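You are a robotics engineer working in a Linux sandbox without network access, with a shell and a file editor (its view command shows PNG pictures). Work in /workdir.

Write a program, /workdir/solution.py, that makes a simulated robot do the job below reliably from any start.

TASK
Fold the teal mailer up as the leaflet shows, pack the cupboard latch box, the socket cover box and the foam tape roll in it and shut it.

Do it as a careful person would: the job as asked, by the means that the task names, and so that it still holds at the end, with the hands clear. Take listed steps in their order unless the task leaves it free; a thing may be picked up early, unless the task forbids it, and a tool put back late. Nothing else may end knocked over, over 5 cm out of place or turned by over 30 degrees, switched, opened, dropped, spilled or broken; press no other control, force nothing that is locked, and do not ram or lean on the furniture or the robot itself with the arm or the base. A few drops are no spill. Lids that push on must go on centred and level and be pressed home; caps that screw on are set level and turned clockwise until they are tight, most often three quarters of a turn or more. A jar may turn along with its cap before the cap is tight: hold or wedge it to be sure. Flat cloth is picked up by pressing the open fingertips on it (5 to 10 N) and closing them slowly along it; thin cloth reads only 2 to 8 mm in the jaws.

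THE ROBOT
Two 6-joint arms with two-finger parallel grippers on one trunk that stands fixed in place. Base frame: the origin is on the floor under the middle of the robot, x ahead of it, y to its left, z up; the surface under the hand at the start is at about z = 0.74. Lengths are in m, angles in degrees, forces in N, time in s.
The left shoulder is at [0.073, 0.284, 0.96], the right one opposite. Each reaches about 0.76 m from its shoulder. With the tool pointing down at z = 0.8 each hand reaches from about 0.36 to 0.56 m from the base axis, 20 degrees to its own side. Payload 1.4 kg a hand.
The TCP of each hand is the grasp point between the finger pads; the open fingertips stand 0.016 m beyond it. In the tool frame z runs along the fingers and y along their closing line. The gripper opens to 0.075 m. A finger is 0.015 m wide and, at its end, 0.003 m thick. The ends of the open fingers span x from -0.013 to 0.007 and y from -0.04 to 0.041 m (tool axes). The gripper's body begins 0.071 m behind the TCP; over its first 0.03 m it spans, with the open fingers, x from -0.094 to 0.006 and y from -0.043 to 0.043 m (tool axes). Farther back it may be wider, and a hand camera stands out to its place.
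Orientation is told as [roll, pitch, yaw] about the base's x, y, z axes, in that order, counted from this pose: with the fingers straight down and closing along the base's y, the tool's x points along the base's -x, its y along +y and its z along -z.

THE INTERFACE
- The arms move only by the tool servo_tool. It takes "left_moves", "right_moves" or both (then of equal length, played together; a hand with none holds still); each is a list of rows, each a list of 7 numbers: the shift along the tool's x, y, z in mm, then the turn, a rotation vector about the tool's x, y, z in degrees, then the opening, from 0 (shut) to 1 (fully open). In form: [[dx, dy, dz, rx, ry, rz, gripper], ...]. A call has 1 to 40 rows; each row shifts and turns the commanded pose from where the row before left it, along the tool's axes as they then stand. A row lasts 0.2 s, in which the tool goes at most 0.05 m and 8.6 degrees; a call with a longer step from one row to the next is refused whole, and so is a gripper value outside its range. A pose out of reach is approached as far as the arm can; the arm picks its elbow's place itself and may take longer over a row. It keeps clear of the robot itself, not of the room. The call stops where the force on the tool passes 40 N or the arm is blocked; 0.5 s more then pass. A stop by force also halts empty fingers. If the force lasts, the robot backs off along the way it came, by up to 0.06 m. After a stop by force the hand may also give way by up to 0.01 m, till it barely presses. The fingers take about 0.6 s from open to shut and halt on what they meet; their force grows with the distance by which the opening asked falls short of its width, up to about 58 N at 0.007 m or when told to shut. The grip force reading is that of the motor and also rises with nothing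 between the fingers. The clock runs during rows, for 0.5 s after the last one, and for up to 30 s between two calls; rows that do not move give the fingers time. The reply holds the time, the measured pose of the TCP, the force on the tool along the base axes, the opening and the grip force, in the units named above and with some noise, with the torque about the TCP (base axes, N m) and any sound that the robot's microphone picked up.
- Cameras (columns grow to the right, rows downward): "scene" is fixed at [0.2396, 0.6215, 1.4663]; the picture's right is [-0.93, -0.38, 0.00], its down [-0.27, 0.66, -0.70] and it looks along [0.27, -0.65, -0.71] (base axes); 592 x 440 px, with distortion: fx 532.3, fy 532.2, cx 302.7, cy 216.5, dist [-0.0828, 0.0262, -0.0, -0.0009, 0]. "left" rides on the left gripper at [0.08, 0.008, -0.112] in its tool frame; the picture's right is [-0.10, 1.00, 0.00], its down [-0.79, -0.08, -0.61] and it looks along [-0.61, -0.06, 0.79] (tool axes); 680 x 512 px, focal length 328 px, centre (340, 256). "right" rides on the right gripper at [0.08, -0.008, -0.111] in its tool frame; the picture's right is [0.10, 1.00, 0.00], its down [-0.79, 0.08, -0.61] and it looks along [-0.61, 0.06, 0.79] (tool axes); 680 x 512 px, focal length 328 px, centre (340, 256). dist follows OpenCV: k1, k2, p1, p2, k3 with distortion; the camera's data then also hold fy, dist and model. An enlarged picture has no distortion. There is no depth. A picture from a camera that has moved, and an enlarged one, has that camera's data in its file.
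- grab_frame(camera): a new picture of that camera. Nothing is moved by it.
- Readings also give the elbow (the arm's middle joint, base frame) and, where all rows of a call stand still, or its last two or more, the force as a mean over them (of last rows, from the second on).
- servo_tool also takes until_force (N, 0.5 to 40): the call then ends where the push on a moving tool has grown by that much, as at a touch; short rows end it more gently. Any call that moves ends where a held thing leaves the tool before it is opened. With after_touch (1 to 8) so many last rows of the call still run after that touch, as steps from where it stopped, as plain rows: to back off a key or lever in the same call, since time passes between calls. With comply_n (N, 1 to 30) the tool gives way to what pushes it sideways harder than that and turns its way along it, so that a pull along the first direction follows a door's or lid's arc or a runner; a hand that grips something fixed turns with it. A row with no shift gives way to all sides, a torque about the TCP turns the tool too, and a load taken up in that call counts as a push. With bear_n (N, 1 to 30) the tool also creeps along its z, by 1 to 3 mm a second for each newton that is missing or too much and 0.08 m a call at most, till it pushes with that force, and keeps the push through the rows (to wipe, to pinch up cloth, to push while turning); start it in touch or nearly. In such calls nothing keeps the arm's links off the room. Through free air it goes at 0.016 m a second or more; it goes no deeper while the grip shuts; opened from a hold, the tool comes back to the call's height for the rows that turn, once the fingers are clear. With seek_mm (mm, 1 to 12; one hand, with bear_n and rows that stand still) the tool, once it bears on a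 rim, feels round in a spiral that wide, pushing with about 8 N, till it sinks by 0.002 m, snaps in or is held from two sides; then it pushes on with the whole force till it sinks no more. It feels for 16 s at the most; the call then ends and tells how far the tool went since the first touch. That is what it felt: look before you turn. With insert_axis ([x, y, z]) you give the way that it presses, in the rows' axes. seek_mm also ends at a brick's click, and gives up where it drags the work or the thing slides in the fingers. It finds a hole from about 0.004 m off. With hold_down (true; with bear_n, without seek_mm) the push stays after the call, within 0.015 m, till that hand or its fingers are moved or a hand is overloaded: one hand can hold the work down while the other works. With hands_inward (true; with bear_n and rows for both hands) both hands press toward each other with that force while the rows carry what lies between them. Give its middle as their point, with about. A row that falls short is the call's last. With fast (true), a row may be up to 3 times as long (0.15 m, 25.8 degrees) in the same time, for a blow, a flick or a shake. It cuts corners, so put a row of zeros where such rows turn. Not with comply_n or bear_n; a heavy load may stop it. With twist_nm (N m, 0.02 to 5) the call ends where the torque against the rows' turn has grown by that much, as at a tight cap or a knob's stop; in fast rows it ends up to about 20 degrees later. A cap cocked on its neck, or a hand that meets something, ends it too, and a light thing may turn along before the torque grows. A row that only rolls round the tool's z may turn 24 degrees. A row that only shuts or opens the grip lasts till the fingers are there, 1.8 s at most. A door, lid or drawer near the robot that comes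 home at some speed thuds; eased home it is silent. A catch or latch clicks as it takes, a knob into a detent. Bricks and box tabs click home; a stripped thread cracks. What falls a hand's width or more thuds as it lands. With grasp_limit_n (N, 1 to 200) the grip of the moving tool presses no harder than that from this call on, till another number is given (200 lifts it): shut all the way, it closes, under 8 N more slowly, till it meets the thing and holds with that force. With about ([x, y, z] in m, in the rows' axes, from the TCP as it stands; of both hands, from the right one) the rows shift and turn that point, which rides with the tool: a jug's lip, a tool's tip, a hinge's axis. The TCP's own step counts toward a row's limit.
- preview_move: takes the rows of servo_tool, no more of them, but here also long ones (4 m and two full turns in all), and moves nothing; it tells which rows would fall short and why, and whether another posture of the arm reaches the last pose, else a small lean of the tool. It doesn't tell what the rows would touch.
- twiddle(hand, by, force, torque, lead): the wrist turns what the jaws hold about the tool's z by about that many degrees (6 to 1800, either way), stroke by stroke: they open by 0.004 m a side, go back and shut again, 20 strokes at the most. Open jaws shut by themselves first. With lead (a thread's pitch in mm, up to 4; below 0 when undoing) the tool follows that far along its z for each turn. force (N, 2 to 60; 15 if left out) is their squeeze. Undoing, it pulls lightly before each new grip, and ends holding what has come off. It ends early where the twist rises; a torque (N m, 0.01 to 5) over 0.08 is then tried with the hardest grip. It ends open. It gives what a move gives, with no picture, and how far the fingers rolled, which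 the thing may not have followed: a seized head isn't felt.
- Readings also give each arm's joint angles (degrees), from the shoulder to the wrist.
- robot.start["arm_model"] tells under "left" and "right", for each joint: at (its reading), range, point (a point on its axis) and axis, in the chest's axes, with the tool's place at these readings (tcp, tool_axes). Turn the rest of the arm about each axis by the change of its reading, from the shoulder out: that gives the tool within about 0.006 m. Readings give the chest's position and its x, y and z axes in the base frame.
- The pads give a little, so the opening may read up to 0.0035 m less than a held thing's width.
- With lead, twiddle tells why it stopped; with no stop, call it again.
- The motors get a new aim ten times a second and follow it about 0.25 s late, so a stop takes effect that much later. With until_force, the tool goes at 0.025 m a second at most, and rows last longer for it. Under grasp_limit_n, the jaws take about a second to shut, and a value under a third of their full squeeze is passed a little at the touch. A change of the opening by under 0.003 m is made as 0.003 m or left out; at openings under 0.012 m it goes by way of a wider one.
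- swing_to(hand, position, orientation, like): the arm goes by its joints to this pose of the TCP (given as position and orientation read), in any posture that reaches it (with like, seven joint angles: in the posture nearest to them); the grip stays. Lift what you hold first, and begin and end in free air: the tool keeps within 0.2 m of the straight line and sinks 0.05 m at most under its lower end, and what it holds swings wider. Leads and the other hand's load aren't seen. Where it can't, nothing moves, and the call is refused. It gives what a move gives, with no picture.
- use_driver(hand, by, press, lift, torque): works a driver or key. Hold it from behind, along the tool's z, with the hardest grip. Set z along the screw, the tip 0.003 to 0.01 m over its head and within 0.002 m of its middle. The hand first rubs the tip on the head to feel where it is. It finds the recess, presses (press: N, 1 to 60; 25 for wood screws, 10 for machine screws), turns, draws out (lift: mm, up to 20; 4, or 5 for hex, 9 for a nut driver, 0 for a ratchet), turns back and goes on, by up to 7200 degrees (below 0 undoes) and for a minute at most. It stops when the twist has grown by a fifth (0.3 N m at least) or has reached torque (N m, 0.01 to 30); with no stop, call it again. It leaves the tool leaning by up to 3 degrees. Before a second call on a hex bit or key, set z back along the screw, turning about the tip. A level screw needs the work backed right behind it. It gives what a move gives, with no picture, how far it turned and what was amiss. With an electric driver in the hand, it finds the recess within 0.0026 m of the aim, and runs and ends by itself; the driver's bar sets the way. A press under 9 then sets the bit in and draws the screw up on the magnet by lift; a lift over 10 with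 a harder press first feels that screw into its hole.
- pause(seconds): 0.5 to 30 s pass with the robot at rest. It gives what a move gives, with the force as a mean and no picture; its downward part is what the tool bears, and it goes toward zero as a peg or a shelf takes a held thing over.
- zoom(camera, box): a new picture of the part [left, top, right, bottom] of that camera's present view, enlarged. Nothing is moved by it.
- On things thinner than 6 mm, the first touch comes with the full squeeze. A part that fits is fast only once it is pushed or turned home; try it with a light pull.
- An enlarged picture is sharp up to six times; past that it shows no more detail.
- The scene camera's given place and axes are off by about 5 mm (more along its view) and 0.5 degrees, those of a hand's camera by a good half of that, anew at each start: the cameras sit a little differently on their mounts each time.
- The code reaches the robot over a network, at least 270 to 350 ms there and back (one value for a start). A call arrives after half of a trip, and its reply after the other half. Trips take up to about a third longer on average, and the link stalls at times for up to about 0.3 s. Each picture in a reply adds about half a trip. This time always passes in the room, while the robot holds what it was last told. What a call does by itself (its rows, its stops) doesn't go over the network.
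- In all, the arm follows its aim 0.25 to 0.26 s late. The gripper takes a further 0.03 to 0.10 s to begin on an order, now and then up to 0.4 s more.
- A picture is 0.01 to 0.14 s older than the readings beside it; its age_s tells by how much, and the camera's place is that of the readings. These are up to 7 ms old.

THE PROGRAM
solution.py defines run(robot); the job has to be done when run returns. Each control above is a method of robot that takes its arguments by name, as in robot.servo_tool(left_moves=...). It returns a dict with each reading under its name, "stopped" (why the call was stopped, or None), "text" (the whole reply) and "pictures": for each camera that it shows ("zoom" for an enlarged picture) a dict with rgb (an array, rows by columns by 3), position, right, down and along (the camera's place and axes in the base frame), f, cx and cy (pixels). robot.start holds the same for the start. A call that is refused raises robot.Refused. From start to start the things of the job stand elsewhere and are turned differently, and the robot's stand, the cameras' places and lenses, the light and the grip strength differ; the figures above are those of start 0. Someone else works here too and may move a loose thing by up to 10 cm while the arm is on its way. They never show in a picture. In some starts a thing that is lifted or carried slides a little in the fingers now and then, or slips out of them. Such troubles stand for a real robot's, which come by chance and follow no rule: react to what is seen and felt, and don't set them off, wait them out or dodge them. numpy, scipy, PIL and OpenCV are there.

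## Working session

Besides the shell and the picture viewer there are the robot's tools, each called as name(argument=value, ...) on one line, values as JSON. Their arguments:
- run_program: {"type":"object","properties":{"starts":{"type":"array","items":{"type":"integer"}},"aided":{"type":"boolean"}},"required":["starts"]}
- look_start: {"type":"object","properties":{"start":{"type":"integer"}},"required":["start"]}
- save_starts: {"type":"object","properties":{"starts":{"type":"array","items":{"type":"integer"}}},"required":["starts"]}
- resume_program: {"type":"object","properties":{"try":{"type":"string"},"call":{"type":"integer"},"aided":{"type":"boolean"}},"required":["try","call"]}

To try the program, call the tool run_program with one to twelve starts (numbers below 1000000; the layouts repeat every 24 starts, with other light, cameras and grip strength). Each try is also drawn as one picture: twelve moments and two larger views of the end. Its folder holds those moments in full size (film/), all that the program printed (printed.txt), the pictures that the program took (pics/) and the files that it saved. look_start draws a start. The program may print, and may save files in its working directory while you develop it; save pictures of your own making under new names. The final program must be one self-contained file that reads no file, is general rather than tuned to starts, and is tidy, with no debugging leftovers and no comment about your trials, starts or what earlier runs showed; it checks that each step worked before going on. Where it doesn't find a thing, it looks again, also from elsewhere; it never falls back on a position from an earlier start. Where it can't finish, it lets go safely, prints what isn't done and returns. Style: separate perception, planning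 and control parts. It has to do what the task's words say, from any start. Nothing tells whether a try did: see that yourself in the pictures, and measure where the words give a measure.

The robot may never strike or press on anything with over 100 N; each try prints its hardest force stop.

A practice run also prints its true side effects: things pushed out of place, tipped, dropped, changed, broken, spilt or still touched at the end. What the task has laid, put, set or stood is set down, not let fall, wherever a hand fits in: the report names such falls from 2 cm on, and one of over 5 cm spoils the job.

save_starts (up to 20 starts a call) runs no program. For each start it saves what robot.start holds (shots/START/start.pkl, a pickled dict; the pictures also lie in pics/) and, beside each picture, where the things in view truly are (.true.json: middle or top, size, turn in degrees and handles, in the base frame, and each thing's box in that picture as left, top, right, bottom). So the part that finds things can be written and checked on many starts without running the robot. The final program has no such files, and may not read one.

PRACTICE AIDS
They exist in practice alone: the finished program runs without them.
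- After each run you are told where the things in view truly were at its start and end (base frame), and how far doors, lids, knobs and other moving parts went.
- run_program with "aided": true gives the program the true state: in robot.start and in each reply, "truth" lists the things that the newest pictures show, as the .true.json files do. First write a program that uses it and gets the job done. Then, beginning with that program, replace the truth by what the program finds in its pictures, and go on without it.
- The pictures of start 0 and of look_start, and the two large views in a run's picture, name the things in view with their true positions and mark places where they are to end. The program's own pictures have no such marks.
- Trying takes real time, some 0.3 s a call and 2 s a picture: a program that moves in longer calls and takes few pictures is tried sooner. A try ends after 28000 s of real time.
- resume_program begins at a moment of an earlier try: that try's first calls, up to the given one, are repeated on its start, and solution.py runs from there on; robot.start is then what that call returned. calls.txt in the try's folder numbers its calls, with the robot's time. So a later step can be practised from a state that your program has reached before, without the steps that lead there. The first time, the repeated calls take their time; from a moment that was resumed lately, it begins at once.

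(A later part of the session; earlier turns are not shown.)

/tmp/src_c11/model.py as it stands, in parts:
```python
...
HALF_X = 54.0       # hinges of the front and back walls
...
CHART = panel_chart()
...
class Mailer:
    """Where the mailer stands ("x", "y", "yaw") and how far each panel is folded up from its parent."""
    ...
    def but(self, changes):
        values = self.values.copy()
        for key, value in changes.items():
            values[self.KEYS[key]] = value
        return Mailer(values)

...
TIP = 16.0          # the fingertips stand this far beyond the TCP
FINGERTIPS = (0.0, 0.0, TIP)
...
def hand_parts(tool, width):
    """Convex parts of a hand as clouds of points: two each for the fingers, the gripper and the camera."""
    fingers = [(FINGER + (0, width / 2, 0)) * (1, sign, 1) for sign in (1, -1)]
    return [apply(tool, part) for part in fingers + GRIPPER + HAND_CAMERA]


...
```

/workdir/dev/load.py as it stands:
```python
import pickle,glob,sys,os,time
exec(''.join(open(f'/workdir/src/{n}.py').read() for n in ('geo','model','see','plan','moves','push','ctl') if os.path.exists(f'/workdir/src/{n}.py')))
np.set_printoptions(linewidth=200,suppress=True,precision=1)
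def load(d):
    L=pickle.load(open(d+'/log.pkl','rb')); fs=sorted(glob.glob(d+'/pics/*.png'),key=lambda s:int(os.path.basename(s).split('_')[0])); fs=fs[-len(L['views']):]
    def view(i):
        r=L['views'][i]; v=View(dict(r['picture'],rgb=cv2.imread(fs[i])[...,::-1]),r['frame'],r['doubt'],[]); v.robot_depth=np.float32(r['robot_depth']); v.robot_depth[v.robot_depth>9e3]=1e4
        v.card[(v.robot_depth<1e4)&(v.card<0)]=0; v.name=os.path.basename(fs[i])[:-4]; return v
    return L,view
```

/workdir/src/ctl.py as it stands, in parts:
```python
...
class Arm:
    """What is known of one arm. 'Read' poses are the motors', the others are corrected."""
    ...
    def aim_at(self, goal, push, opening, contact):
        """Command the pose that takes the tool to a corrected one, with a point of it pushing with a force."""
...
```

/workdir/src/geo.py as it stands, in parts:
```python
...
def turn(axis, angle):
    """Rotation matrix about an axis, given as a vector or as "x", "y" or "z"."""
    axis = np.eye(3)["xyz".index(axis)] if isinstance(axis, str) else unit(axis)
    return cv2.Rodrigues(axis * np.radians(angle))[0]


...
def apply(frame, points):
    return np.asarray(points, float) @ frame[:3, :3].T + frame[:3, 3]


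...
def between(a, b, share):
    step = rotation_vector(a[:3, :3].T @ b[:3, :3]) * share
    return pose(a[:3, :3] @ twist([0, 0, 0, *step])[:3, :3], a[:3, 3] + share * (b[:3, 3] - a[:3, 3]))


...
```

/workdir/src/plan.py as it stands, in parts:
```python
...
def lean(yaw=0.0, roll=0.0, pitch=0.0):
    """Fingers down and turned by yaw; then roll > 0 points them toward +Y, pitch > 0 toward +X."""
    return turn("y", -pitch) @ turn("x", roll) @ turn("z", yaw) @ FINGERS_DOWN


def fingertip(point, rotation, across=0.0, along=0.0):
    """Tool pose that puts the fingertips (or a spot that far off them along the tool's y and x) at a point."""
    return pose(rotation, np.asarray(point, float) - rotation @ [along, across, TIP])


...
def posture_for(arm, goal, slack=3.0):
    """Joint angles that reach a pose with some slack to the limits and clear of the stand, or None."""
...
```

```bash
cd /workdir; diff /tmp/src_c11/job.py src/job.py; cat /tmp/side.py
```

```text
34c34,35
<                 rig.swing(hand, angles, 0)
---
>                 with suppress(OutOfReach):
>                     rig.swing(hand, angles, 0)
73,74c74,76
<             item.place = find_item(item, views, where)
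<             if item.place is not None:
---
>             place = find_item(item, views, where)
>             if place is not None:
>                 item.place = place
92c94
<         self.creased, self.spans, self.holds = set(), {}, {}
---
>         self.creased, self.spans, self.holds, self.upset = set(), {}, {}, False
125c127,128
<                 self.rig.swing(hand, angles)
---
>                 with suppress(OutOfReach):
>                     self.rig.swing(hand, angles)
231a235
>         self.upset = True
279,280c283,295
<         """Bring the mailer back before the robot if it has been pushed away."""
<         self.carry(on_table(WORK_X, 0, 0), 18, 6)
---
>         """Bring the mailer back before the robot if it has been pushed away; after a mishap, more exactly."""
>         self.carry(on_table(WORK_X, 0, 0), *((10, 3.5) if self.upset else (18, 6)))
>         self.upset = False
> 
>     def lean_lid_back(self, hand, goal, expected):
>         self.approach(hand, open_lid(self.mailer, goal)[0][0])
>         way_in, bend, way_out = open_lid(self.mailer, goal)
>         self.play({hand: way_in})
>         self.expect({"lid": (-10, expected, self.mailer["lid"] + 10)})
>         self.play({hand: bend}, step=10)
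>         self.rig.wait(6)
>         self.play({hand: way_out})
>         self.look(hand)
428a444
>         self.bench.clear()
599c615
<                 way_in, nudge, way_out = straighten(wall)
---
>                 way_in, nudge, way_out = straighten(self.mailer, wall)
665c681
<         for opening, force in ((12, 0), (11, 26), (3, 26), (12, 26), (12, 0), (3, 0), (3, 18), (12, 28), (7, 28), (14, 28)):
---
>         for opening, force in ((12, 0), (12, 26), (3, 26), (12, 26), (12, 0), (3, 0), (3, 18), (12, 28), (3, 28), (14, 28)):
671,678c687
<     def roll(self):
<         bench, hand, rolled = self.bench, self.hand, self.rolled
<         bench.hold(other(hand), "inside", 20)
<         way_in = (raise_strip if rolled < 55 else straddle_strip)(self.mailer[self.outer])
<         bench.go(hand, way_in[0])
<         bench.expect({self.outer: (30, 88, 100), self.top: (10, 85, 110), self.inner: (20, 95, 110)})
<         bench.play({hand: way_in}, step=14)
<         bench.play({hand: roll_strip(0 if rolled < 55 else min(rolled - 20, 90)) + [press_strip(7, above=12)]}, step=7, rest=4)
---
>     def lock(self):
683,684c692,693
<         self.rig.grip(hand, 40)
<         self.rig.move({hand: [backed(self.rig[hand].aim, 110)]}, step=15)
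---
>         self.rig.grip(self.hand, 40)
>         self.rig.move({self.hand: [backed(self.rig[self.hand].aim, 110)]}, step=15)
686,687c695,700
<     def press_top(self):
<         bench, hand, path = self.bench, self.hand, HOLDS["on the side wall"]
---
>     def roll(self):
>         bench, hand, rolled, outer = self.bench, self.hand, self.rolled, self.mailer[self.outer]
>         if rolled > 160 and outer > 80:
>             way_in, roll = [moved_by(press_strip(45, above=above), (0, 14, 0)) for above in (85, 12)], []
>         else:
>             way_in, roll = (raise_strip if rolled < ROLLED_BEFORE else straddle_strip)(outer), roll_strip(rolled)
689,692c702
<         bench.approach(hand, path[0])
<         bench.play({hand: path[:-2]}, step=20)
<         bench.play({hand: path[-2:]}, step=5, rest=3)
<         bench.play({hand: path[-2::-1]}, step=20)
---
>         bench.go(hand, way_in[0])
693a704,706
>         bench.play({hand: way_in}, step=14)
>         bench.play({hand: roll + [press_strip(7, above=12)]}, step=7, rest=4)
>         self.lock()
695,697c708,709
<     def advance(self, attempt):
<         """The next piece of work, as the strip stands."""
<         self.bench.centre()
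---
>     def make_way(self):
>         """Ears that stand out and a lid whose wing leans over the side wall would stop the strip."""
701,703c713,722
<         if self.rolled > 160 and self.mailer[self.outer] > 80:
<             self.press_top()
<         elif self.slope < 4:
---
>         back_is_locked = self.rig.clicks >= 2
>         if back_is_locked and self.rolled < 160 and self.mailer["back"] + self.mailer["lid"] > 93.5:
>             self.bench.hold(other(self.hand), "inside", 20)
>             self.bench.lean_lid_back(self.hand, -4, 2)
> 
>     def advance(self, attempt):
>         """The next piece of work, as the strip stands."""
>         self.bench.centre()
>         self.make_way()
>         if self.slope < 4 and self.rolled < ROLLED_BEFORE:
705c724
<         elif self.mailer[self.outer] < 22 and self.rolled < 55:
---
>         elif self.mailer[self.outer] < 28 and self.rolled < ROLLED_BEFORE:
770,780d788
<     def reopen(self, hand):
<         bench = self.bench
<         bench.approach(hand, open_lid(self.mailer)[0][0])
<         way_in, bend, way_out = open_lid(self.mailer)
<         bench.play({hand: way_in})
<         bench.expect({"lid": (-5, 18, 70), "flap": (20, 55, 90)})
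<         bench.play({hand: bend}, step=10)
<         self.rig.wait(8)
<         bench.play({hand: way_out})
<         bench.look(hand)
< 
822c830
<                 self.reopen(hand)
---
>                 bench.lean_lid_back(hand, -12, 18)
import sys,re,glob
for d in sorted(glob.glob(f'runs/{sys.argv[1]}_start*'),key=lambda s:int(s.split('start')[1])):
    L=open(d+'/log.txt').read().split('\n'); on=False
    for l in L:
        if '== 9' in l or '== 10' in l: on=True; print(f"\ns{d.split('start')[1]} {'L' if '== 9' in l else 'R'}:",end=' '); first=True; continue
        if '== 11' in l: on=False
        if not on: continue
        m=re.search(r'peek v\d+ n(\d+) w=(\S+) P=(\d+) tip=\[.*?\] (.*)',l)
        if m:
            v=dict(x.split('=') for x in m[4].split()); g=lambda k:next((v[x] for x in v if x[1:]==k),'?')
            if first: print(f"n{m[1]} f{v.get('front')} b{v.get('back')}",end=' '); first=False
            print(f"[{m[2]} P{m[3]} T{g('T')} I{g('I')}]",end=' ')
        elif 'click' in l: print('CLICK'*l.count('click'),end=' ')
        elif 'TROUBLE' in l: print('TROUBLE',l.split('TROUBLE')[1][:5],l[40:100]); on=False
```

```bash
cd /workdir; cat dev/reach2.py; cat src/model.py; cat src/plan.py
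```

```text
"""reach of the square-on moves over the tolerance of the mailer's place"""
exec(open('dev/load.py').read())
start=pickle.load(open('shots/0/start.pkl','rb')); arm=Arm(start,'left')
def flat(x): return [w for p in x for w in (p if isinstance(p,list) else [p])]
def paths(m):
    W=lambda t,r:[Waypoint(backed(t,r)),Waypoint(t)]
    s=m.but({'lid':54,'flap':62})
    return {'hold inside':HOLDS['inside'],'hold top':HOLDS['on the side wall'],'front ear':flat(fold_ear(m.but({'left front ear':0}),'front',155)),'back ear':flat(fold_ear(m.but({'left back ear':0}),'back',163)),
     'str front':flat(straighten(m.but({'front':62}),'front')),'str back':flat(straighten(m.but({'back':55}),'back')),'lift':flat(lift_strip(0)),'swing':flat(swing_strip(8)),'raise':raise_strip(38)+roll_strip(0)+[press_strip(7,above=12),press_strip(3,28)],
     'straddle':straddle_strip(51)+roll_strip(100),'astride wall':[moved_by(press_strip(45,above=a),(0,14,0)) for a in(85,12)],'pack':flat(packing_path(3))+[OVER_TRAY],'lid pinch':W(lid_pinch(m),95),'flap pinch':W(flap_pinch(m.but({'flap':58})),60),
     'flap':[moved_by(behind_flap(m,0,20),(0,0,40))]+[behind_flap(m,a) for a in(0,50,110)],'wing':flat(fold_wing(m,168)),'astride':[moved_by(astride_lid(m,m['lid'],58,0,60),(0,0,20))]+[astride_lid(m,a,114,5.5) for a in(5,30,62)]+[on_lid(m,a,85) for a in(64,90)],
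     'open0':flat(open_lid(m.but({'lid':9}),-4)),'open54':flat(open_lid(s,-12))}
res={}
for x in (375,385,395,405,415,425):
  for y,yaw in ((0,0),(-15,-5),(15,5),(-15,5),(15,-5)):
    m=Mailer([x,y,yaw]).but({'back':87,'front':87,'lid':3})
    for name,p in paths(m).items():
        q=posture_for(arm,m.place@p[0].tool,0.5); ok=q is not None; worst=99
        if ok:
            a=copy.copy(arm); a.posture=q
            for w in p:
                try: a.aim_at(m.place@w.tool,m.place[:3,:3]@np.array(w.push,float),0,np.array(w.contact))
                except Trouble: ok=False; break
                q=a.posture+np.degrees(a.levers(a.posture)@a.push/STIFFNESS); worst=min(worst,a.posture[2]-20,np.minimum(a.posture-a.kinematics.limits[:,0],a.kinematics.limits[:,1]-a.posture).min())
        res.setdefault(name,{}).setdefault(x,[]).append('X' if not ok else '.' if worst>5 else 'o')
for n,r in res.items(): print(f'{n:12}',' '.join(f"{x}:{''.join(v)}" for x,v in r.items()))

# ======================================================================= the mailer
# Its frame: origin on the table under the middle of the base, X toward the lid, Y to the left.

CARD = 3.0
HALF_X = 54.0       # hinges of the front and back walls
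HALF_Y = 93.3       # hinges of the outer side walls
WALL = 73.0         # height of the walls
LID = 104.6
LID_END = 298.0     # free edge of the tuck flap on the flat blank
STRIP_END = 244.0   # free edge of an inner wall on the flat blank
SIDES = {"left": 1, "right": -1}


def mirrored(half):
    return half + [(x, -y) for x, y in half[::-1]]


def cut_panels():
    """name: (parent, a point on the hinge, direction away from it, outline) on the flat blank."""
    notch = [(-126.5 + 11 * np.sin(a), 11 * np.cos(a)) for a in np.radians([60, 30, 0])]
    panels = {
        "base": (None, (0, 0), (1, 0), mirrored([(-54, 90.3), (-53, 93.3), (53, 93.3), (54, 90.3)])),
        "front": ("base", (-54, 0), (-1, 0), [(-115.5, 0)] + mirrored(notch + [(-126.5, 90.3), (-54, 90.3)])),
        "back": ("base", (54, 0), (1, 0), mirrored([(54, 90.3), (127, 90.3)])),
        "lid": ("back", (127, 0), (1, 0), mirrored([(127, 82.2), (231.6, 82.2)])),
        "flap": ("lid", (231.6, 0), (1, 0),
                 mirrored([(231.6, 77.5), (276, 77.5), (284.4, 75.8), (291.5, 71), (296.3, 64), (298, 55.5)])),
    }
    ear = [(57.3, 90), (57.3, 136.8), (61.3, 140.8), (109.3, 140.8), (123.3, 116.5), (124.7, 90)]
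    wing = [(129.3, 82.2), (132.7, 97), (140.7, 113.8), (155, 129.5), (174, 145.8), (202.7, 145.8), (224.7, 82.2)]
    for side, sign in SIDES.items():
        for name, parent, hinge, outline in (
            ("front ear", "front", 90, [(-x, y) for x, y in ear]),
            ("back ear", "back", 90, ear),
            ("outer", "base", 93.3, [(-54, 93.3), (-55.5, 97), (-55.5, 166.3), (55.5, 166.3), (55.5, 97), (54, 93.3)]),
            ("top", f"{side} outer", 166.3, [(-51.3, 166.3), (-51.3, 173.2), (51.3, 173.2), (51.3, 166.3)]),
            ("inner", f"{side} top", 173.2, [(-51.3, 173.2), (-48.3, 243.8), (48.3, 243.8), (51.3, 173.2)]),
            ("wing", "lid", 82.2, wing),
        ):
            panels[f"{side} {name}"] = (parent, (0, sign * hinge), (0, sign), [(x, sign * y) for x, y in outline])
    return panels


PANELS = cut_panels()
PANEL = {name: index for index, name in enumerate(PANELS)}
PARENTS = [PANEL.get(panel[0]) for panel in PANELS.values()]
HINGE_POINTS = np.array([(*panel[1], CARD / 2) for panel in PANELS.values()])
HINGE_AXES = np.array([(panel[2][1], -panel[2][0], 0.0) for panel in PANELS.values()])
BOUNDS = np.array([[(*np.min(panel[3], 0), 0), (*np.max(panel[3], 0), CARD)] for panel in PANELS.values()])


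def carrying_hinges():
    """For each panel, the panels whose hinges carry it."""
    carried = np.eye(len(PANELS), dtype=bool)
    for index, parent in enumerate(PARENTS[1:], 1):
        carried[index] |= carried[parent]
    return carried


def panel_chart():
    """Picture of the flat blank at 1 mm a pixel, holding each panel's index and -1 beside it."""
    chart = np.full((900, 900), -1, np.int16)
    for index, panel in enumerate(PANELS.values()):
        cv2.fillPoly(chart, [np.int32(np.round(8 * (np.array(panel[3]) + 450)))], index, shift=3)
    return chart


HINGES = generators(HINGE_POINTS, HINGE_AXES)
CARRIED_BY = carrying_hinges()
CHART = panel_chart()


def chart_at(chart, x, y):
    return chart[np.clip(y + 450.5, 0, 899).astype(int), np.clip(x + 450.5, 0, 899).astype(int)]


class Mailer:
    """Where the mailer stands ("x", "y", "yaw") and how far each panel is folded up from its parent."""

    KEYS = {key: index for index, key in enumerate(["x", "y", "yaw", *list(PANELS)[1:]])}

    def __init__(self, values):
        self.values = np.pad(np.array(values, float), (0, len(self.KEYS) - len(values)))
        self.place = on_table(*self.values[:3])
        self.local = turned(HINGES, np.r_[0, self.values[3:]])
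        for index, parent in enumerate(PARENTS[1:], 1):
            self.local[index] = self.local[parent] @ self.local[index]
        self.frames = self.place @ self.local

    def __getitem__(self, key):
        return self.values[self.KEYS[key]]

    def but(self, changes):
        values = self.values.copy()
        for key, value in changes.items():
            values[self.KEYS[key]] = value
        return Mailer(values)

    def at(self, place):
        return self.but({"x": place[0, 3], "y": place[1, 3], "yaw": heading(place)})

    def in_panels(self, points):
        """Points of the base frame as seen from each panel, in the coordinates of the flat blank."""
        return (points - self.frames[:, None, :3, 3]) @ self.frames[:, :3, :3]

    def distance(self, points):
        local = self.in_panels(points)
        outside = np.maximum(np.maximum(BOUNDS[:, :1] - local, local - BOUNDS[:, 1:]), 0)
        return np.sqrt((outside ** 2).sum(-1).min())


# ======================================================================= the robot's body

OPEN = 75.0         # full opening of a gripper
TIP = 16.0          # the fingertips stand this far beyond the TCP
FINGERTIPS = (0.0, 0.0, TIP)
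PALM_EDGE = (6.0, 0.0, -71.0)


def lattice(*ranges):
    return np.stack(np.meshgrid(*(np.linspace(*spread) for spread in ranges), indexing="ij"), -1).reshape(-1, len(ranges))


FINGER = np.array([(x, y, TIP - depth) for depth in (0, 6, 14, 24, 36, 48, 61, 74, 87)
                   for x in np.linspace(6, -7 - depth, 2 + depth // 16) for y in (0, min(28, 3 + 0.38 * depth))])
GRIPPER = [lattice((-94, 6, 6), (-45, 45, 6), (-71, -101, 2)), lattice((-76, -12, 4), (-32, 32, 4), (-115, -190, 4))]
HAND_CAMERA = [lattice((65, 100, 2), (-24, 24, 3), (-100, -140, 3)), lattice((0, 60, 4), (-12, 12, 2), (-118, -130, 2))]
AROUND_LINK = 36 * np.array([unit(corner) for corner in lattice((-1, 1, 3), (-1, 1, 3), (-1, 1, 3)) if np.abs(corner).sum() % 2])
SEEN_BY_OWN_CAMERA = (0, 1, 2, 6, 7)  # of the hand's and the links' parts


def hand_parts(tool, width):
    """Convex parts of a hand as clouds of points: two each for the fingers, the gripper and the camera."""
    fingers = [(FINGER + (0, width / 2, 0)) * (1, sign, 1) for sign in (1, -1)]
    return [apply(tool, part) for part in fingers + GRIPPER + HAND_CAMERA]


def link_parts(joints):
    """The same for the upper arm, the forearm and the wrist, from points on the joints' axes."""
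    return [(np.linspace(joints[a], joints[b], count)[:, None] + AROUND_LINK).reshape(-1, 3)
            for a, b, count in ((1, 2, 4), (2, 3, 6), (3, 4, 3), (4, 5, 2))]


# ======================================================================= the things to pack


class Item:
    """A thing to pack: its size, with the long side along its own x, and where it was last seen."""

    def __init__(self, name, colour, size, hole=0.0):
        self.name, self.colour, self.size, self.round = name, colour, np.array(size, float), hole > 0
        angles = np.radians(np.arange(0, 361, 15))
        unit_rim = np.c_[np.cos(angles), np.sin(angles)] if self.round else np.array([(1, 1), (-1, 1), (-1, -1), (1, -1)])
        rim = unit_rim * self.size[:2] / 2
        self.top = np.vstack([rim, unit_rim * hole / 2]) if self.round else rim
        self.hull = np.vstack([np.c_[rim, np.full(len(rim), z)] for z in (0, self.size[2])])
        self.place = None

    def distance(self, points):
        local = apply(inverse(self.place), points) - (0, 0, self.size[2] / 2)
        return np.linalg.norm(np.maximum(0, np.abs(local) - self.size / 2), axis=1).min()


def packing_list():
    return [Item("cupboard latch box", "orange", (105, 48, 18)), Item("socket cover box", "blue", (85, 52, 17)),
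            Item("foam tape roll", "red", (52, 52, 16), hole=32)]


# ======================================================================= planning: postures and routes

STAND_FRONT = 165.0  # the robot's own stand reaches nearly this far forward
MIRROR = np.diag([1.0, -1.0, 1.0, 1.0])
SIGHT_ORIGIN = np.array([80.0, 0.0, -112.0])  # a hand's camera, in its tool frame
SIGHT_LINE = unit([-0.33, 0.0, 0.94])         # the middle of what the fingers leave of its view


class Waypoint(NamedTuple):
    """A tool pose, the force with which a point of the hand is to push there, and the opening (None: as it is)."""

    tool: np.ndarray
    push: tuple = (0, 0, 0)
    opening: float = None
    contact: tuple = FINGERTIPS


def lean(yaw=0.0, roll=0.0, pitch=0.0):
    """Fingers down and turned by yaw; then roll > 0 points them toward +Y, pitch > 0 toward +X."""
    return turn("y", -pitch) @ turn("x", roll) @ turn("z", yaw) @ FINGERS_DOWN


def fingertip(point, rotation, across=0.0, along=0.0):
    """Tool pose that puts the fingertips (or a spot that far off them along the tool's y and x) at a point."""
    return pose(rotation, np.asarray(point, float) - rotation @ [along, across, TIP])


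def backed(tool, distance):
    return tool @ pose(None, (0, 0, -distance))


def for_hand(hand, tool):
    """A pose written for the left hand, mirrored for the right one."""
    return tool if hand == "left" else MIRROR @ tool @ MIRROR


def standby(hand):
    return for_hand(hand, pose(lean(), (345, 310, 930)))


def posture_for(arm, goal, slack=3.0):
    """Joint angles that reach a pose with some slack to the limits and clear of the stand, or None."""
    kinematics = arm.kinematics
    wrist = apply(goal, (-44, 0, -150)) - kinematics.points[0]
    corners = apply(goal, [(95, 0, -111), (6, 45, -90), (6, -45, -90), (-94, 45, -90), (-94, -45, -90), (-44, 0, -190)])
    if np.linalg.norm(wrist) > 590 or np.any((corners[:, 0] < STAND_FRONT) & (corners[:, 2] < 900)):
        return None
    guess = np.array([np.degrees(np.arctan2(wrist[1], wrist[0])) * kinematics.axes[0, 2], 30, 90, 55, 90, 0])
    seen = kinematics.forward(guess)[:3, :3].T @ goal[:3, 0]
    sense = kinematics.axes[5] @ kinematics.tool[:3, 2]
    guess[5] = np.clip(sense * np.degrees(np.arctan2(seen[1], seen[0])), -110, 110)
    angles, miss = kinematics.solve(goal, guess)
    room = np.minimum(angles - arm.offsets - kinematics.limits[:, 0], kinematics.limits[:, 1] - angles + arm.offsets)
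    return angles if miss < 0.5 and room.min() > slack and 25 < angles[2] < 165 - 2 * slack else None


class Room:
    """What the arms have to keep clear of."""

    def __init__(self):
        self.mailer = None
        self.table = None

    def spare(self, arm, angles, other_arm):
        """By how much an arm in this posture is farther than it has to be from everything."""
        tool, joints, _ = arm.kinematics.chain(angles)
        points = np.vstack(hand_parts(tool, arm.opening) + link_parts(joints)[1:] + [apply(tool, arm.load)])
        spares = [points[:, 2].min() - TABLE_Z - 30, np.maximum(points[:, 0] - STAND_FRONT, points[:, 2] - 900).min(),
                  other_arm.query(points, distance_upper_bound=100)[0].min() - 35]
        if self.mailer:
            spares.append(self.mailer.distance(points) - 14)
        if self.table:
            spares.append(self.table.leaflet_distance(points).min() - 15)
        return min(spares)


def routes(arm, end, room, other_arm):
    """Runs of postures that lead to another one, straight or by way of lifts; the short and clear ones come first."""
    start, forward = arm.posture + arm.offsets, arm.kinematics.forward
    low, high = arm.kinematics.limits.T + arm.offsets

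    def lifts(angles):
        tool = forward(angles)
        raised = [backed(tool, 50), shifted(tool, (0, 0, 80)), shifted(backed(tool, 50), (0, 60 * SIDES[arm.hand], 70))]
        return [[]] + [[np.clip(arm.kinematics.solve(goal, angles)[0], low + 4, high - 4)] for goal in raised]

    def spread(stops):
        return np.vstack([np.linspace(a, b, int(np.abs(b - a).max() / 5.5) + 2)[1:] for a, b in zip(stops, stops[1:])])

    def intrusion(postures):
        spares = np.array([room.spare(arm, angles, other_arm) for angles in postures])
        steps = np.arange(len(spares))
        allowed = np.minimum(0, np.minimum(at_start + 3 * steps, at_end + 3 * steps[::-1]) - 1)
        return (np.minimum(0, spares - allowed) ** 2).sum()

    def candidates():
        yield spread([start, end])
        middles, leaving, arriving = ([], [posture_for(arm, standby(arm.hand))]), lifts(start), lifts(end)
        yield from sorted([spread([start, *a, *b, *c, end]) for a in leaving for b in middles for c in arriving][1:], key=len)

    at_start, at_end, tight = room.spare(arm, start, other_arm), room.spare(arm, end, other_arm), []
    for route in candidates():
        cost = intrusion(route)
        if cost <= 4:
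            yield route
        else:
            tight.append((cost, route))
    yield from (route for cost, route in sorted(tight, key=lambda pair: pair[0])[:3])


def viewpoints(arm, target, room, other_arm, distances, spare=15.0):
    """Postures from which the hand's camera has a point in view."""
    found = []
    for yaw, roll, pitch in lattice((-120, 40, 5), (-54, 18, 5), (-15, 30, 4)):
        for distance in distances:
            rotation = for_hand(arm.hand, pose(lean(yaw, roll, pitch)))[:3, :3]
            angles = posture_for(arm, pose(rotation, target - rotation @ (SIGHT_ORIGIN + distance * SIGHT_LINE)), 8)
            if angles is not None and room.spare(arm, angles, other_arm) > spare:
                found.append(angles)
    return found


def varied_tour(postures, start, count):
    """So many postures that differ most from each other, in a short order."""
    postures, chosen = np.array(postures), [0]
    while len(chosen) < min(count, len(postures)):
        apart = np.linalg.norm((postures[:, None] - postures[chosen]) * (2, 2, 1, 1, 1, 0.5), axis=2)
        chosen.append(int(apart.min(1).argmax()))
    tour = [start]
    while chosen:
        nearest = min(chosen, key=lambda index: np.abs(postures[index] - tour[-1]).max())
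        chosen.remove(nearest)
        tour.append(postures[nearest])
    return tour[1:]


# ======================================================================= planning: grasps

GRASP_HEIGHT = 6.0  # of the fingertips over the bottom of a thing


def grasps(item, loose):
    """Tool poses on a thing, in its own frame, the squarest first; loose ones lean and leave it askew in the hand."""
    found = []
    for yaw in range(0, 360, 30) if item.round else (0, 180):
        for pitch, skew, roll, shift in lattice((0, 36, 5), (-20, 20, 5), (-6, 6, 3), (0, 18, 2)) if loose else [(0, 0, 0, 0)]:
            if not (item.round and (skew or shift)):
                tool = fingertip((-shift, 0, GRASP_HEIGHT + abs(roll) / 2 + pitch / 12), turn("z", skew) @ lean(0, roll, pitch))
                found.append((pitch + 1.5 * abs(skew) + 3 * abs(roll) + shift, pose(turn("z", yaw)) @ tool))
    return [tool for _, tool in sorted(found, key=lambda pair: pair[0])]


def can_grasp(arm, tool):
    return all(posture_for(arm, goal) is not None for goal in (tool, backed(tool, 70)))


def choose_grasp(arm, item, place, others, loose):
    """The squarest grasp that the arm reaches with its open hand clear of the other things, or None."""
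    for grasp in grasps(item, loose):
        hand = np.vstack(hand_parts(place @ grasp, OPEN))
        if all(thing.distance(hand[hand[:, 2] > TABLE_Z + 10]) > 6 for thing in others) and can_grasp(arm, place @ grasp):
            return grasp
    return None


def parking_place(arm, item, grasp, others, room):
    """A free place far to the arm's side, where the thing can be set down with this grasp and taken up squarely."""
    spots = lattice((265, 535, 19), (385, 565, 13), (-180, 150, 12))
    for x, y, yaw in sorted(spots, key=lambda spot: max(485 - spot[1], (spot[1] - 485) / 5) + 0.15 * abs(spot[0] - 380) + 40 * abs(cos_sin(spot[2])[1])):
        place = on_table(x, y * SIDES[arm.hand], yaw)
        hull = apply(place, item.hull)
        if (room.table.margin(hull).min() > 22 and all(thing.distance(hull) > (20 if thing is room.mailer else 45) for thing in others)
                and can_grasp(arm, place @ grasp) and choose_grasp(arm, item, place, others, False) is not None):
            return place
    raise Trouble(f"there is no room to set the {item.name} aside")
```

```bash
cd /workdir; cat > dev/strb.py <<'EOF'
exec(open('dev/load.py').read())
start=pickle.load(open('shots/0/start.pkl','rb')); arm=Arm(start,'left')
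ys,xs=np.nonzero(CHART[::3,::3]>=0); idx=CHART[::3,::3][ys,xs]; P=np.c_[xs*3-450,ys*3-450,np.full(len(xs),1.5)]
def cloud(m): return np.einsum('nij,nj->ni',m.local[idx][:,:3,:3],P)+m.local[idx][:,:3,3]
def dense(tool):
    f=np.array([(x,y,TIP-d) for d in range(0,88,4) for x in np.linspace(6,-7-d,2+d//5) for y in (0,min(28,3+.38*d),-min(28,3+.38*d))])
    return np.vstack([apply(tool,f)]+hand_parts(tool,0)[2:])
def reach(m,path):
    q=posture_for(arm,m.place@path[0],0.5)
    if q is None: return False
    a=copy.copy(arm); a.posture=q
    for t in path:
        try: a.aim_at(m.place@t,np.zeros(3),0,np.array(FINGERTIPS))
        except Trouble: return False
    return True
for tilt,yaw,z in ((60,0,48),(68,0,44),(68,8,44),(74,0,42),(74,10,42),(74,20,42)):
    row=[]
    for back in (55,63,70,80):
        m=Mailer([405,0,0]).but({'back':back,'front':80,'lid':-2,'left back ear':95,'left front ear':95}); T=cKDTree(cloud(m))
        def at(off,y,zz): return fingertip((HALF_X+off,y,zz),turn('z',yaw)@lean(0,-tilt))
        for clear in range(20,130,3):
            path=[at(clear,130,z+8),at(clear,80,z)]
            d=min(T.query(dense(between(*path,s)))[0].min() for s in np.linspace(0,1,8))
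            if d>7: break
        r=''.join('.' if all(reach(Mailer([x,y,yw]),path+[at(7,80,z)]) for y,yw in((0,0),(-12,-4),(12,4),(-12,4),(12,-4))) else 'o' if reach(Mailer([x,0,0]),path) else 'X' for x in (395,405,410,415,425))
        row.append(f'{back}: {clear} {r}')
    print(tilt,yaw,z,' | '.join(row), 'low', round(dense(at(7,80,z))[:,2].min()))
EOF
python3 dev/strb.py
```

```text
60 0 48 55: 101 oXXXX | 63: 86 oooXX | 70: 65 .oooo | 80: 41 ..... low 45
68 0 44 55: 101 XXXXX | 63: 77 ooooX | 70: 59 .oooo | 80: 38 ....o low 35
68 8 44 55: 110 .oooo | 63: 86 ....o | 70: 68 ..... | 80: 47 ..... low 35
74 0 42 55: 80 oooXX | 63: 50 .oooo | 70: 35 ....o | 80: 23 ..... low 23
74 10 42 55: 89 ..... | 63: 65 ..... | 70: 35 ..... | 80: 26 ..... low 23
74 20 42 55: 119 ..... | 63: 95 ..... | 70: 41 ..... | 80: 29 ..... low 23
```

```bash
cd /workdir; cat dev/c.py; python3 dev/c.py runs/068_start5 631 638; python3 dev/c.py runs/068_start5 677 682; for s in 0 3 7 11 13 14 15 18; do echo s$s; grep -B3 -A0 "TROUBLE.*row 1[0-9]" runs/068_start$s/log.txt | grep -E "look#|TROUBLE" | tail -6; done
```

```text
"""python3 dev/c.py RUN a b : calls with forces and command-read gaps"""
import sys; exec(open('/workdir/dev/load.py').read())
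L=pickle.load(open(glob.glob(f'/workdir/runs/{sys.argv[1]}')[0]+'/log.pkl','rb'))
for n,c in L['calls'].items():
    if int(sys.argv[2])<=n<=int(sys.argv[3]):
        r=c['reply']; a=c['args']; s=f"{n} t{r['time']:.0f} "+' '.join(f"{k[0]}{len(v)}" if k.endswith('moves') else f'{k}={v}' for k,v in a.items())
        for h in HANDS:
            m=c['arms'][h]; R=pose(Rotation.from_euler('xyz',r[h+'_orientation'],degrees=True).as_matrix()@FINGERS_DOWN,1000*np.array(r[h+'_position'])+m['shift'])
            s+=f" | {h[0]} F{np.array(r[h+'_wrist_force']).round()}={np.linalg.norm(r[h+'_wrist_force']):.0f} P{np.linalg.norm(m['push']):.0f} d{(m['command'][:3,3]-R[:3,3]).round()} {gap(m['command'],R)[1]:.0f}° w{1000*r[h+'_width']:.0f}"
        print(s.replace('.',' ').replace('   ',' ').replace('  ',' '),*(['TEXT',r['text']] if len(sys.argv)>4 else []))
s0
998 look#43 n703 l2 0.1s [405.  -3.   0.]  ERR LI=-9 LT=8
1007 look#44 n708 r1 0.1s [406.  -3.  -0.]  ERR LI=-9
1024 TROUBLE 718 stopped in row 14 (right hand): the force on the tool passed its limit at 40 N
1071 look#47 n750 l2 0.1s [404.  -3.   0.]  ERR LI=-25 LT=24
1080 look#48 n755 r1 0.1s [406.  -4.  -0.]  ERR LI=-25
1099 TROUBLE 765 stopped in row 18 (right hand): the force on the tool passed its limit at 40 N
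s3
1066 look#42 n702 l2 0.1s [404.   0.  -0.]  ERR LI=-7 LT=9
1075 look#43 n707 r1 0.1s [406.   0.  -0.]  ERR LI=-7
1094 TROUBLE 717 stopped in row 16 (right hand): the force on the tool passed its limit at 40 N
1142 look#46 n750 l2 0.1s [404.  -2.   0.]  ERR LI=-13 LT=12
1152 look#47 n755 r1 0.1s [406.  -2.   0.]  ERR LI=-11
1170 TROUBLE 765 stopped in row 18 (right hand): the force on the tool passed its limit at 40 N
s7
1093 look#41 n695 l2 0.1s [403.  -2.  -0.]  ERR LI=-26 LT=25
1103 look#42 n700 r1 0.1s [404.  -3.  -0.]  ERR LI=-25
1122 TROUBLE 710 stopped in row 17 (right hand): the force on the tool passed its limit at 40 N
1170 look#45 n742 l2 0.1s [403.  -0.   0.]  ERR LI=-10 LT=8
1180 look#46 n747 r1 0.1s [404.  -0.  -0.]  ERR LI=-8
1199 TROUBLE 757 stopped in row 16 (right hand): the force on the tool passed its limit at 40 N
s11
1177 look#50 n765 l2 0.1s [404.  -2.  -0.]  ERR LI=-12 LT=11
1186 look#51 n770 r1 0.1s [406.  -3.  -0.]  ERR LI=-12
1204 TROUBLE 780 stopped in row 13 (right hand): the force on the tool passed its limit at 40 N
1250 look#54 n812 l2 0.1s [405.  -2.   0.]  ERR LI=-9 LT=8
1260 look#55 n817 r1 0.0s [407.  -2.  -0.]  ERR LI=-9
1278 TROUBLE 827 stopped in row 15 (right hand): the force on the tool passed its limit at 40 N
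s13
1061 TROUBLE 680 stopped in row 17 (right hand): the force on the tool passed its limit at 40 N
1136 TROUBLE 733 stopped in row 11 (left hand): the arm was blocked (hand on something outside)
1181 look#49 n765 l2 0.1s [403.  -2.  -0.]  ERR LI=-12 LT=10
1190 look#50 n770 r1 0.1s [405.  -1.  -0.]  ERR LI=-11
1209 TROUBLE 780 stopped in row 17 (left hand): the force on the tool passed its limit at 40 N
1284 TROUBLE 835 stopped in row 11 (left hand): the arm was blocked (hand on something outside)
s14
1004 look#45 n631 l2 0.1s [405.  -1.   0.]  ERR LI=-10 LFE=11 LT=9 LBE=8
1013 look#46 n636 r1 0.1s [407.  -1.  -0.]  ERR LFE=11 LI=-10
1031 TROUBLE 646 stopped in row 15 (right hand): the force on the tool passed its limit at 40 N
s15
1200 look#46 n749 l2 0.1s [403.  -2.  -0.]  ERR LI=-7 LT=6
1210 look#47 n754 r1 0.1s [404.  -2.  -0.]  ERR LI=-6
1229 TROUBLE 764 stopped in row 16 (right hand): the force on the tool passed its limit at 40 N
1274 look#51 n797 l2 0.1s [404.  -2.  -0.]  ERR LI=-24 LT=23
1283 look#52 n802 r1 0.0s [405.  -2.  -1.]  ERR LI=-23
1302 TROUBLE 812 stopped in row 16 (right hand): the force on the tool passed its limit at 40 N
s18
1140 look#43 n712 l2 0.1s [405.  -2.   0.]  ERR LI=-14
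1150 look#44 n717 r1 0.0s [406.  -2.  -0.]  ERR LI=-13
1169 TROUBLE 727 stopped in row 18 (right hand): the force on the tool passed its limit at 40 N
1219 look#47 n759 l2 0.1s [404.   1.   0.]  ERR LI=-26 LBE=13
1229 look#48 n764 r1 0.1s [405.  -0.   0.]  ERR LI=-26
1247 TROUBLE 774 stopped in row 16 (right hand): the force on the tool passed its limit at 40 NTraceback (most recent call last):
  File "/workdir/dev/c.py", line 3, in <module>
    L=pickle.load(open(glob.glob(f'/workdir/runs/{sys.argv[1]}')[0]+'/log.pkl','rb'))
                       ~~~~~~~~~~~~~~~~~~~~~~~~~~~~~~~~~~~~~~~~~^^^
IndexError: list index out of range
Traceback (most recent call last):
  File "/workdir/dev/c.py", line 3, in <module>
    L=pickle.load(open(glob.glob(f'/workdir/runs/{sys.argv[1]}')[0]+'/log.pkl','rb'))
                       ~~~~~~~~~~~~~~~~~~~~~~~~~~~~~~~~~~~~~~~~~^^^
IndexError: list index out of range
```

View /workdir/runs/068_start18/film.png

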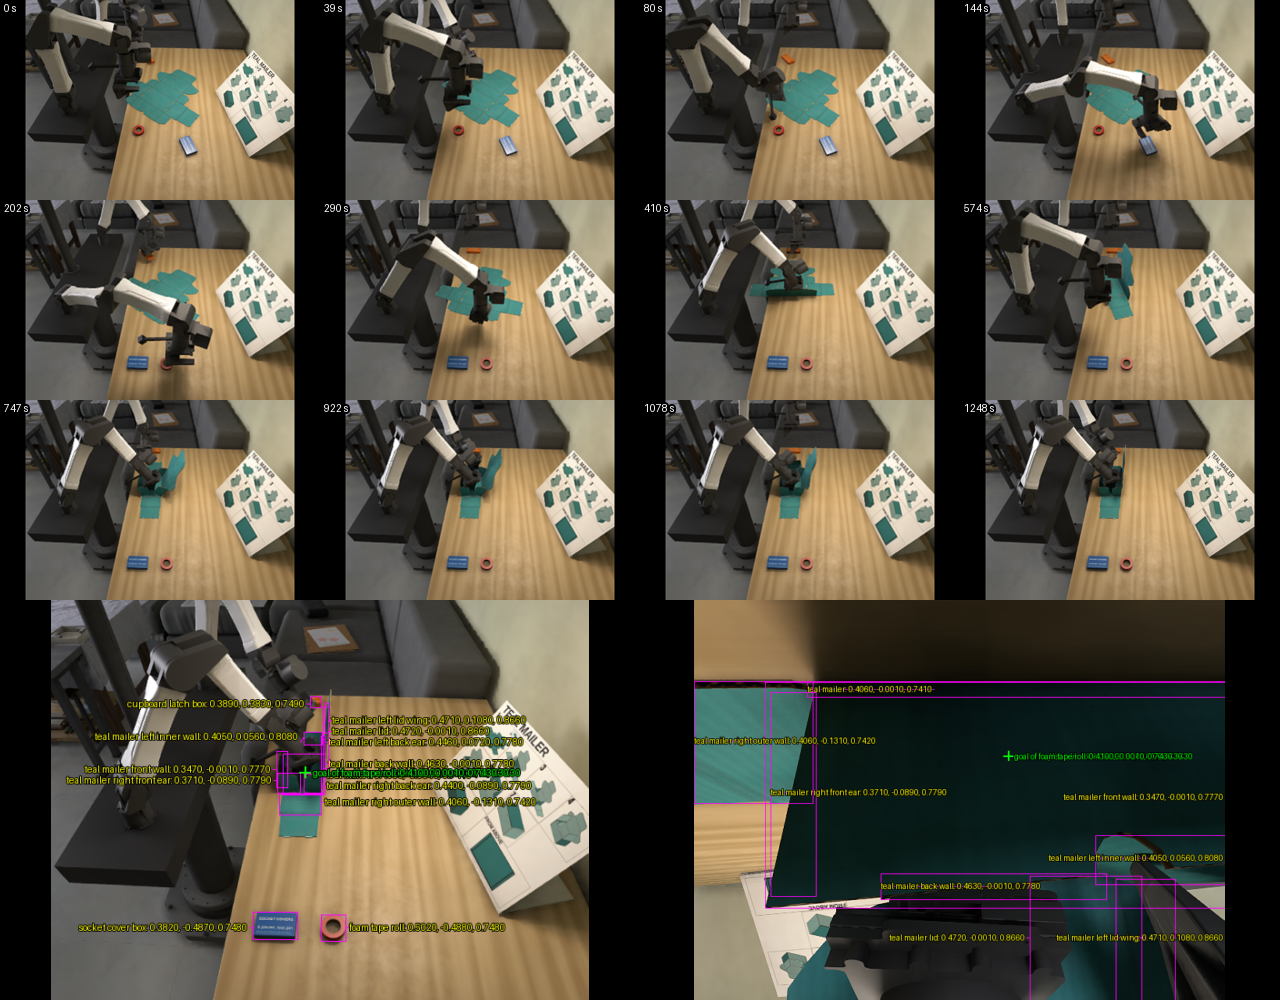

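```bash
cd /workdir; python3 dev/c.py 068_start5 631 639; python3 dev/c.py 068_start5 677 682; python3 dev/c.py 068_start18 770 774;  cat dev/p.py; cat dev/m.py; ls runs/068_start18/film runs/068_start18/pics | tail -8
```

```text
633 t1014 l21 | l F[-7 -6 2 ]=9 P0 d[ 2 -1 -2 ] 0° w75 | r F[-0 -1 21 ]=21 P20 d[-77 -53 -61 ] 20° w0
635 t1018 l11 | l F[ 3 2 -1 ]=4 P2 d[ 0 -6 2 ] 1° w75 | r F[-3 0 22 ]=22 P20 d[-76 -53 -61 ] 20° w0
637 t1022 l24 | l F[ 2 -1 3 ]=4 P0 d[ 26 22 -34 ] 20° w47 | r F[2 1 0 ]=3 P20 d[-89 -57 -70 ] 23° w0
639 t1024 l1 | l F[-3 2 6 ]=6 P0 d[-14 9 -17 ] 5° w9 | r F[ 0 -0 1 ]=1 P0 d[4 2 2 ] 1° w0
677 t1084 l13 | l F[ 3 4 -1 ]=5 P0 d[-1 0 -1 ] 1° w75 | r F[-2 -0 21 ]=21 P20 d[-74 -57 -61 ] 20° w0
679 t1088 l12 | l F[ 2 2 -3 ]=4 P2 d[-3 -6 4 ] 1° w75 | r F[-2 0 21 ]=21 P20 d[-74 -57 -61 ] 20° w0
681 t1092 l27 | l F[-2 2 4 ]=5 P0 d[ 27 23 -33 ] 21° w46 | r F[ 0 -0 0 ]=1 P20 d[-85 -60 -70 ] 22° w0
770 t1239 l13 | l F[-3 -3 2 ]=4 P0 d[ 0 1 -1 ] 0° w75 | r F[-1 0 23 ]=23 P20 d[-74 -56 -61 ] 19° w0
772 t1243 l12 | l F[ 3 2 -2 ]=4 P2 d[-2 -6 4 ] 1° w75 | r F[-1 1 22 ]=22 P20 d[-74 -56 -61 ] 19° w0
774 t1247 l27 | l F[-0 3 7 ]=7 P0 d[ 31 15 -34 ] 23° w50 | r F[-1 -3 -0 ]=3 P20 d[-79 -60 -67 ] 20° w0
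"""python3 dev/p.py RUN CKRUN hand a b : real tip and palm in the true mailer frame"""
import sys,io; exec(open('/workdir/dev/load.py').read()); exec(open('/workdir/src/job.py').read())
class Ld(pickle.Unpickler):
    def persistent_load(s,k): return None if k=='ROBOT' else globals().get(k) or type(k,(),{})
d=f'/workdir/runs/{sys.argv[1]}'; L=pickle.load(open(d+'/log.pkl','rb')); h=sys.argv[3]
job=Ld(io.BytesIO(pickle.load(open(f'/workdir/runs/{sys.argv[2]}/ck_2.pkl','rb'))['job'])).load(); arm=job.rig[h]
for n,c in L['calls'].items():
    if int(sys.argv[4])<=n<=int(sys.argv[5]):
        lk=[l for l in L['looks'] if L['views'][l['last']-1]['n']<n]; M=Mailer(lk[-1]['estimate']); arm.update(c['reply']); T=inverse(M.place)@arm.tool; A=inverse(M.place)@c['arms'][h]['aim']
        print(n,'tip',apply(T,FINGERTIPS),'aim',apply(A,FINGERTIPS),'palm',apply(T,PALM_EDGE),'turn',rotation_vector(T[:3,:3]@A[:3,:3].T),'w',round(arm.width,1),'F',np.round(c['reply'][h+'_wrist_force']),'G',c['reply'][h+'_grip_force'])
"""montage: python3 dev/m.py RUN cols scale name..."""
import sys,glob,os
from PIL import Image,ImageDraw
run=sys.argv[1]
run=sorted(glob.glob('runs/*'),key=lambda s:int(os.path.basename(s).split('_')[0]))[-1] if run=='-' else glob.glob(f'runs/{run}*')[0]
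cols=int(sys.argv[2]); sc=float(sys.argv[3])
fs=[]
for n in sys.argv[4:]:
    if ':' in n:
        a,b=n.split(':'); al=sorted(glob.glob(f'{run}/pics/*.png'),key=lambda s:int(os.path.basename(s).split('_')[0])); fs+=al[int(a) if a else None:int(b) if b else None]
    elif n.isdigit(): fs+=sorted(glob.glob(f'{run}/pics/{int(n):03d}_*.png'))
    else: fs+=sorted(glob.glob(f'{run}/{n}'))
ims=[Image.open(f).convert('RGB') for f in fs]
w=int(max(i.width for i in ims)*sc); h=int(max(i.height for i in ims)*sc)
out=Image.new('RGB',(w*cols,h*((len(ims)+cols-1)//cols)))
for k,(f,i) in enumerate(zip(fs,ims)):
    i=i.resize((int(i.width*sc),int(i.height*sc)),Image.LANCZOS).point(lambda v:int(255*(v/255)**0.75)); ImageDraw.Draw(i).text((3,3),os.path.basename(f)[:-4],fill='yellow'); out.paste(i,(w*(k%cols),h*(k//cols)))
out.save('dev/a.png'); print(run,len(fs))
805_left.json
805_left.png
814_left.json
814_left.png
815_zoom.json
815_zoom.png
820_right.json
820_right.png
```

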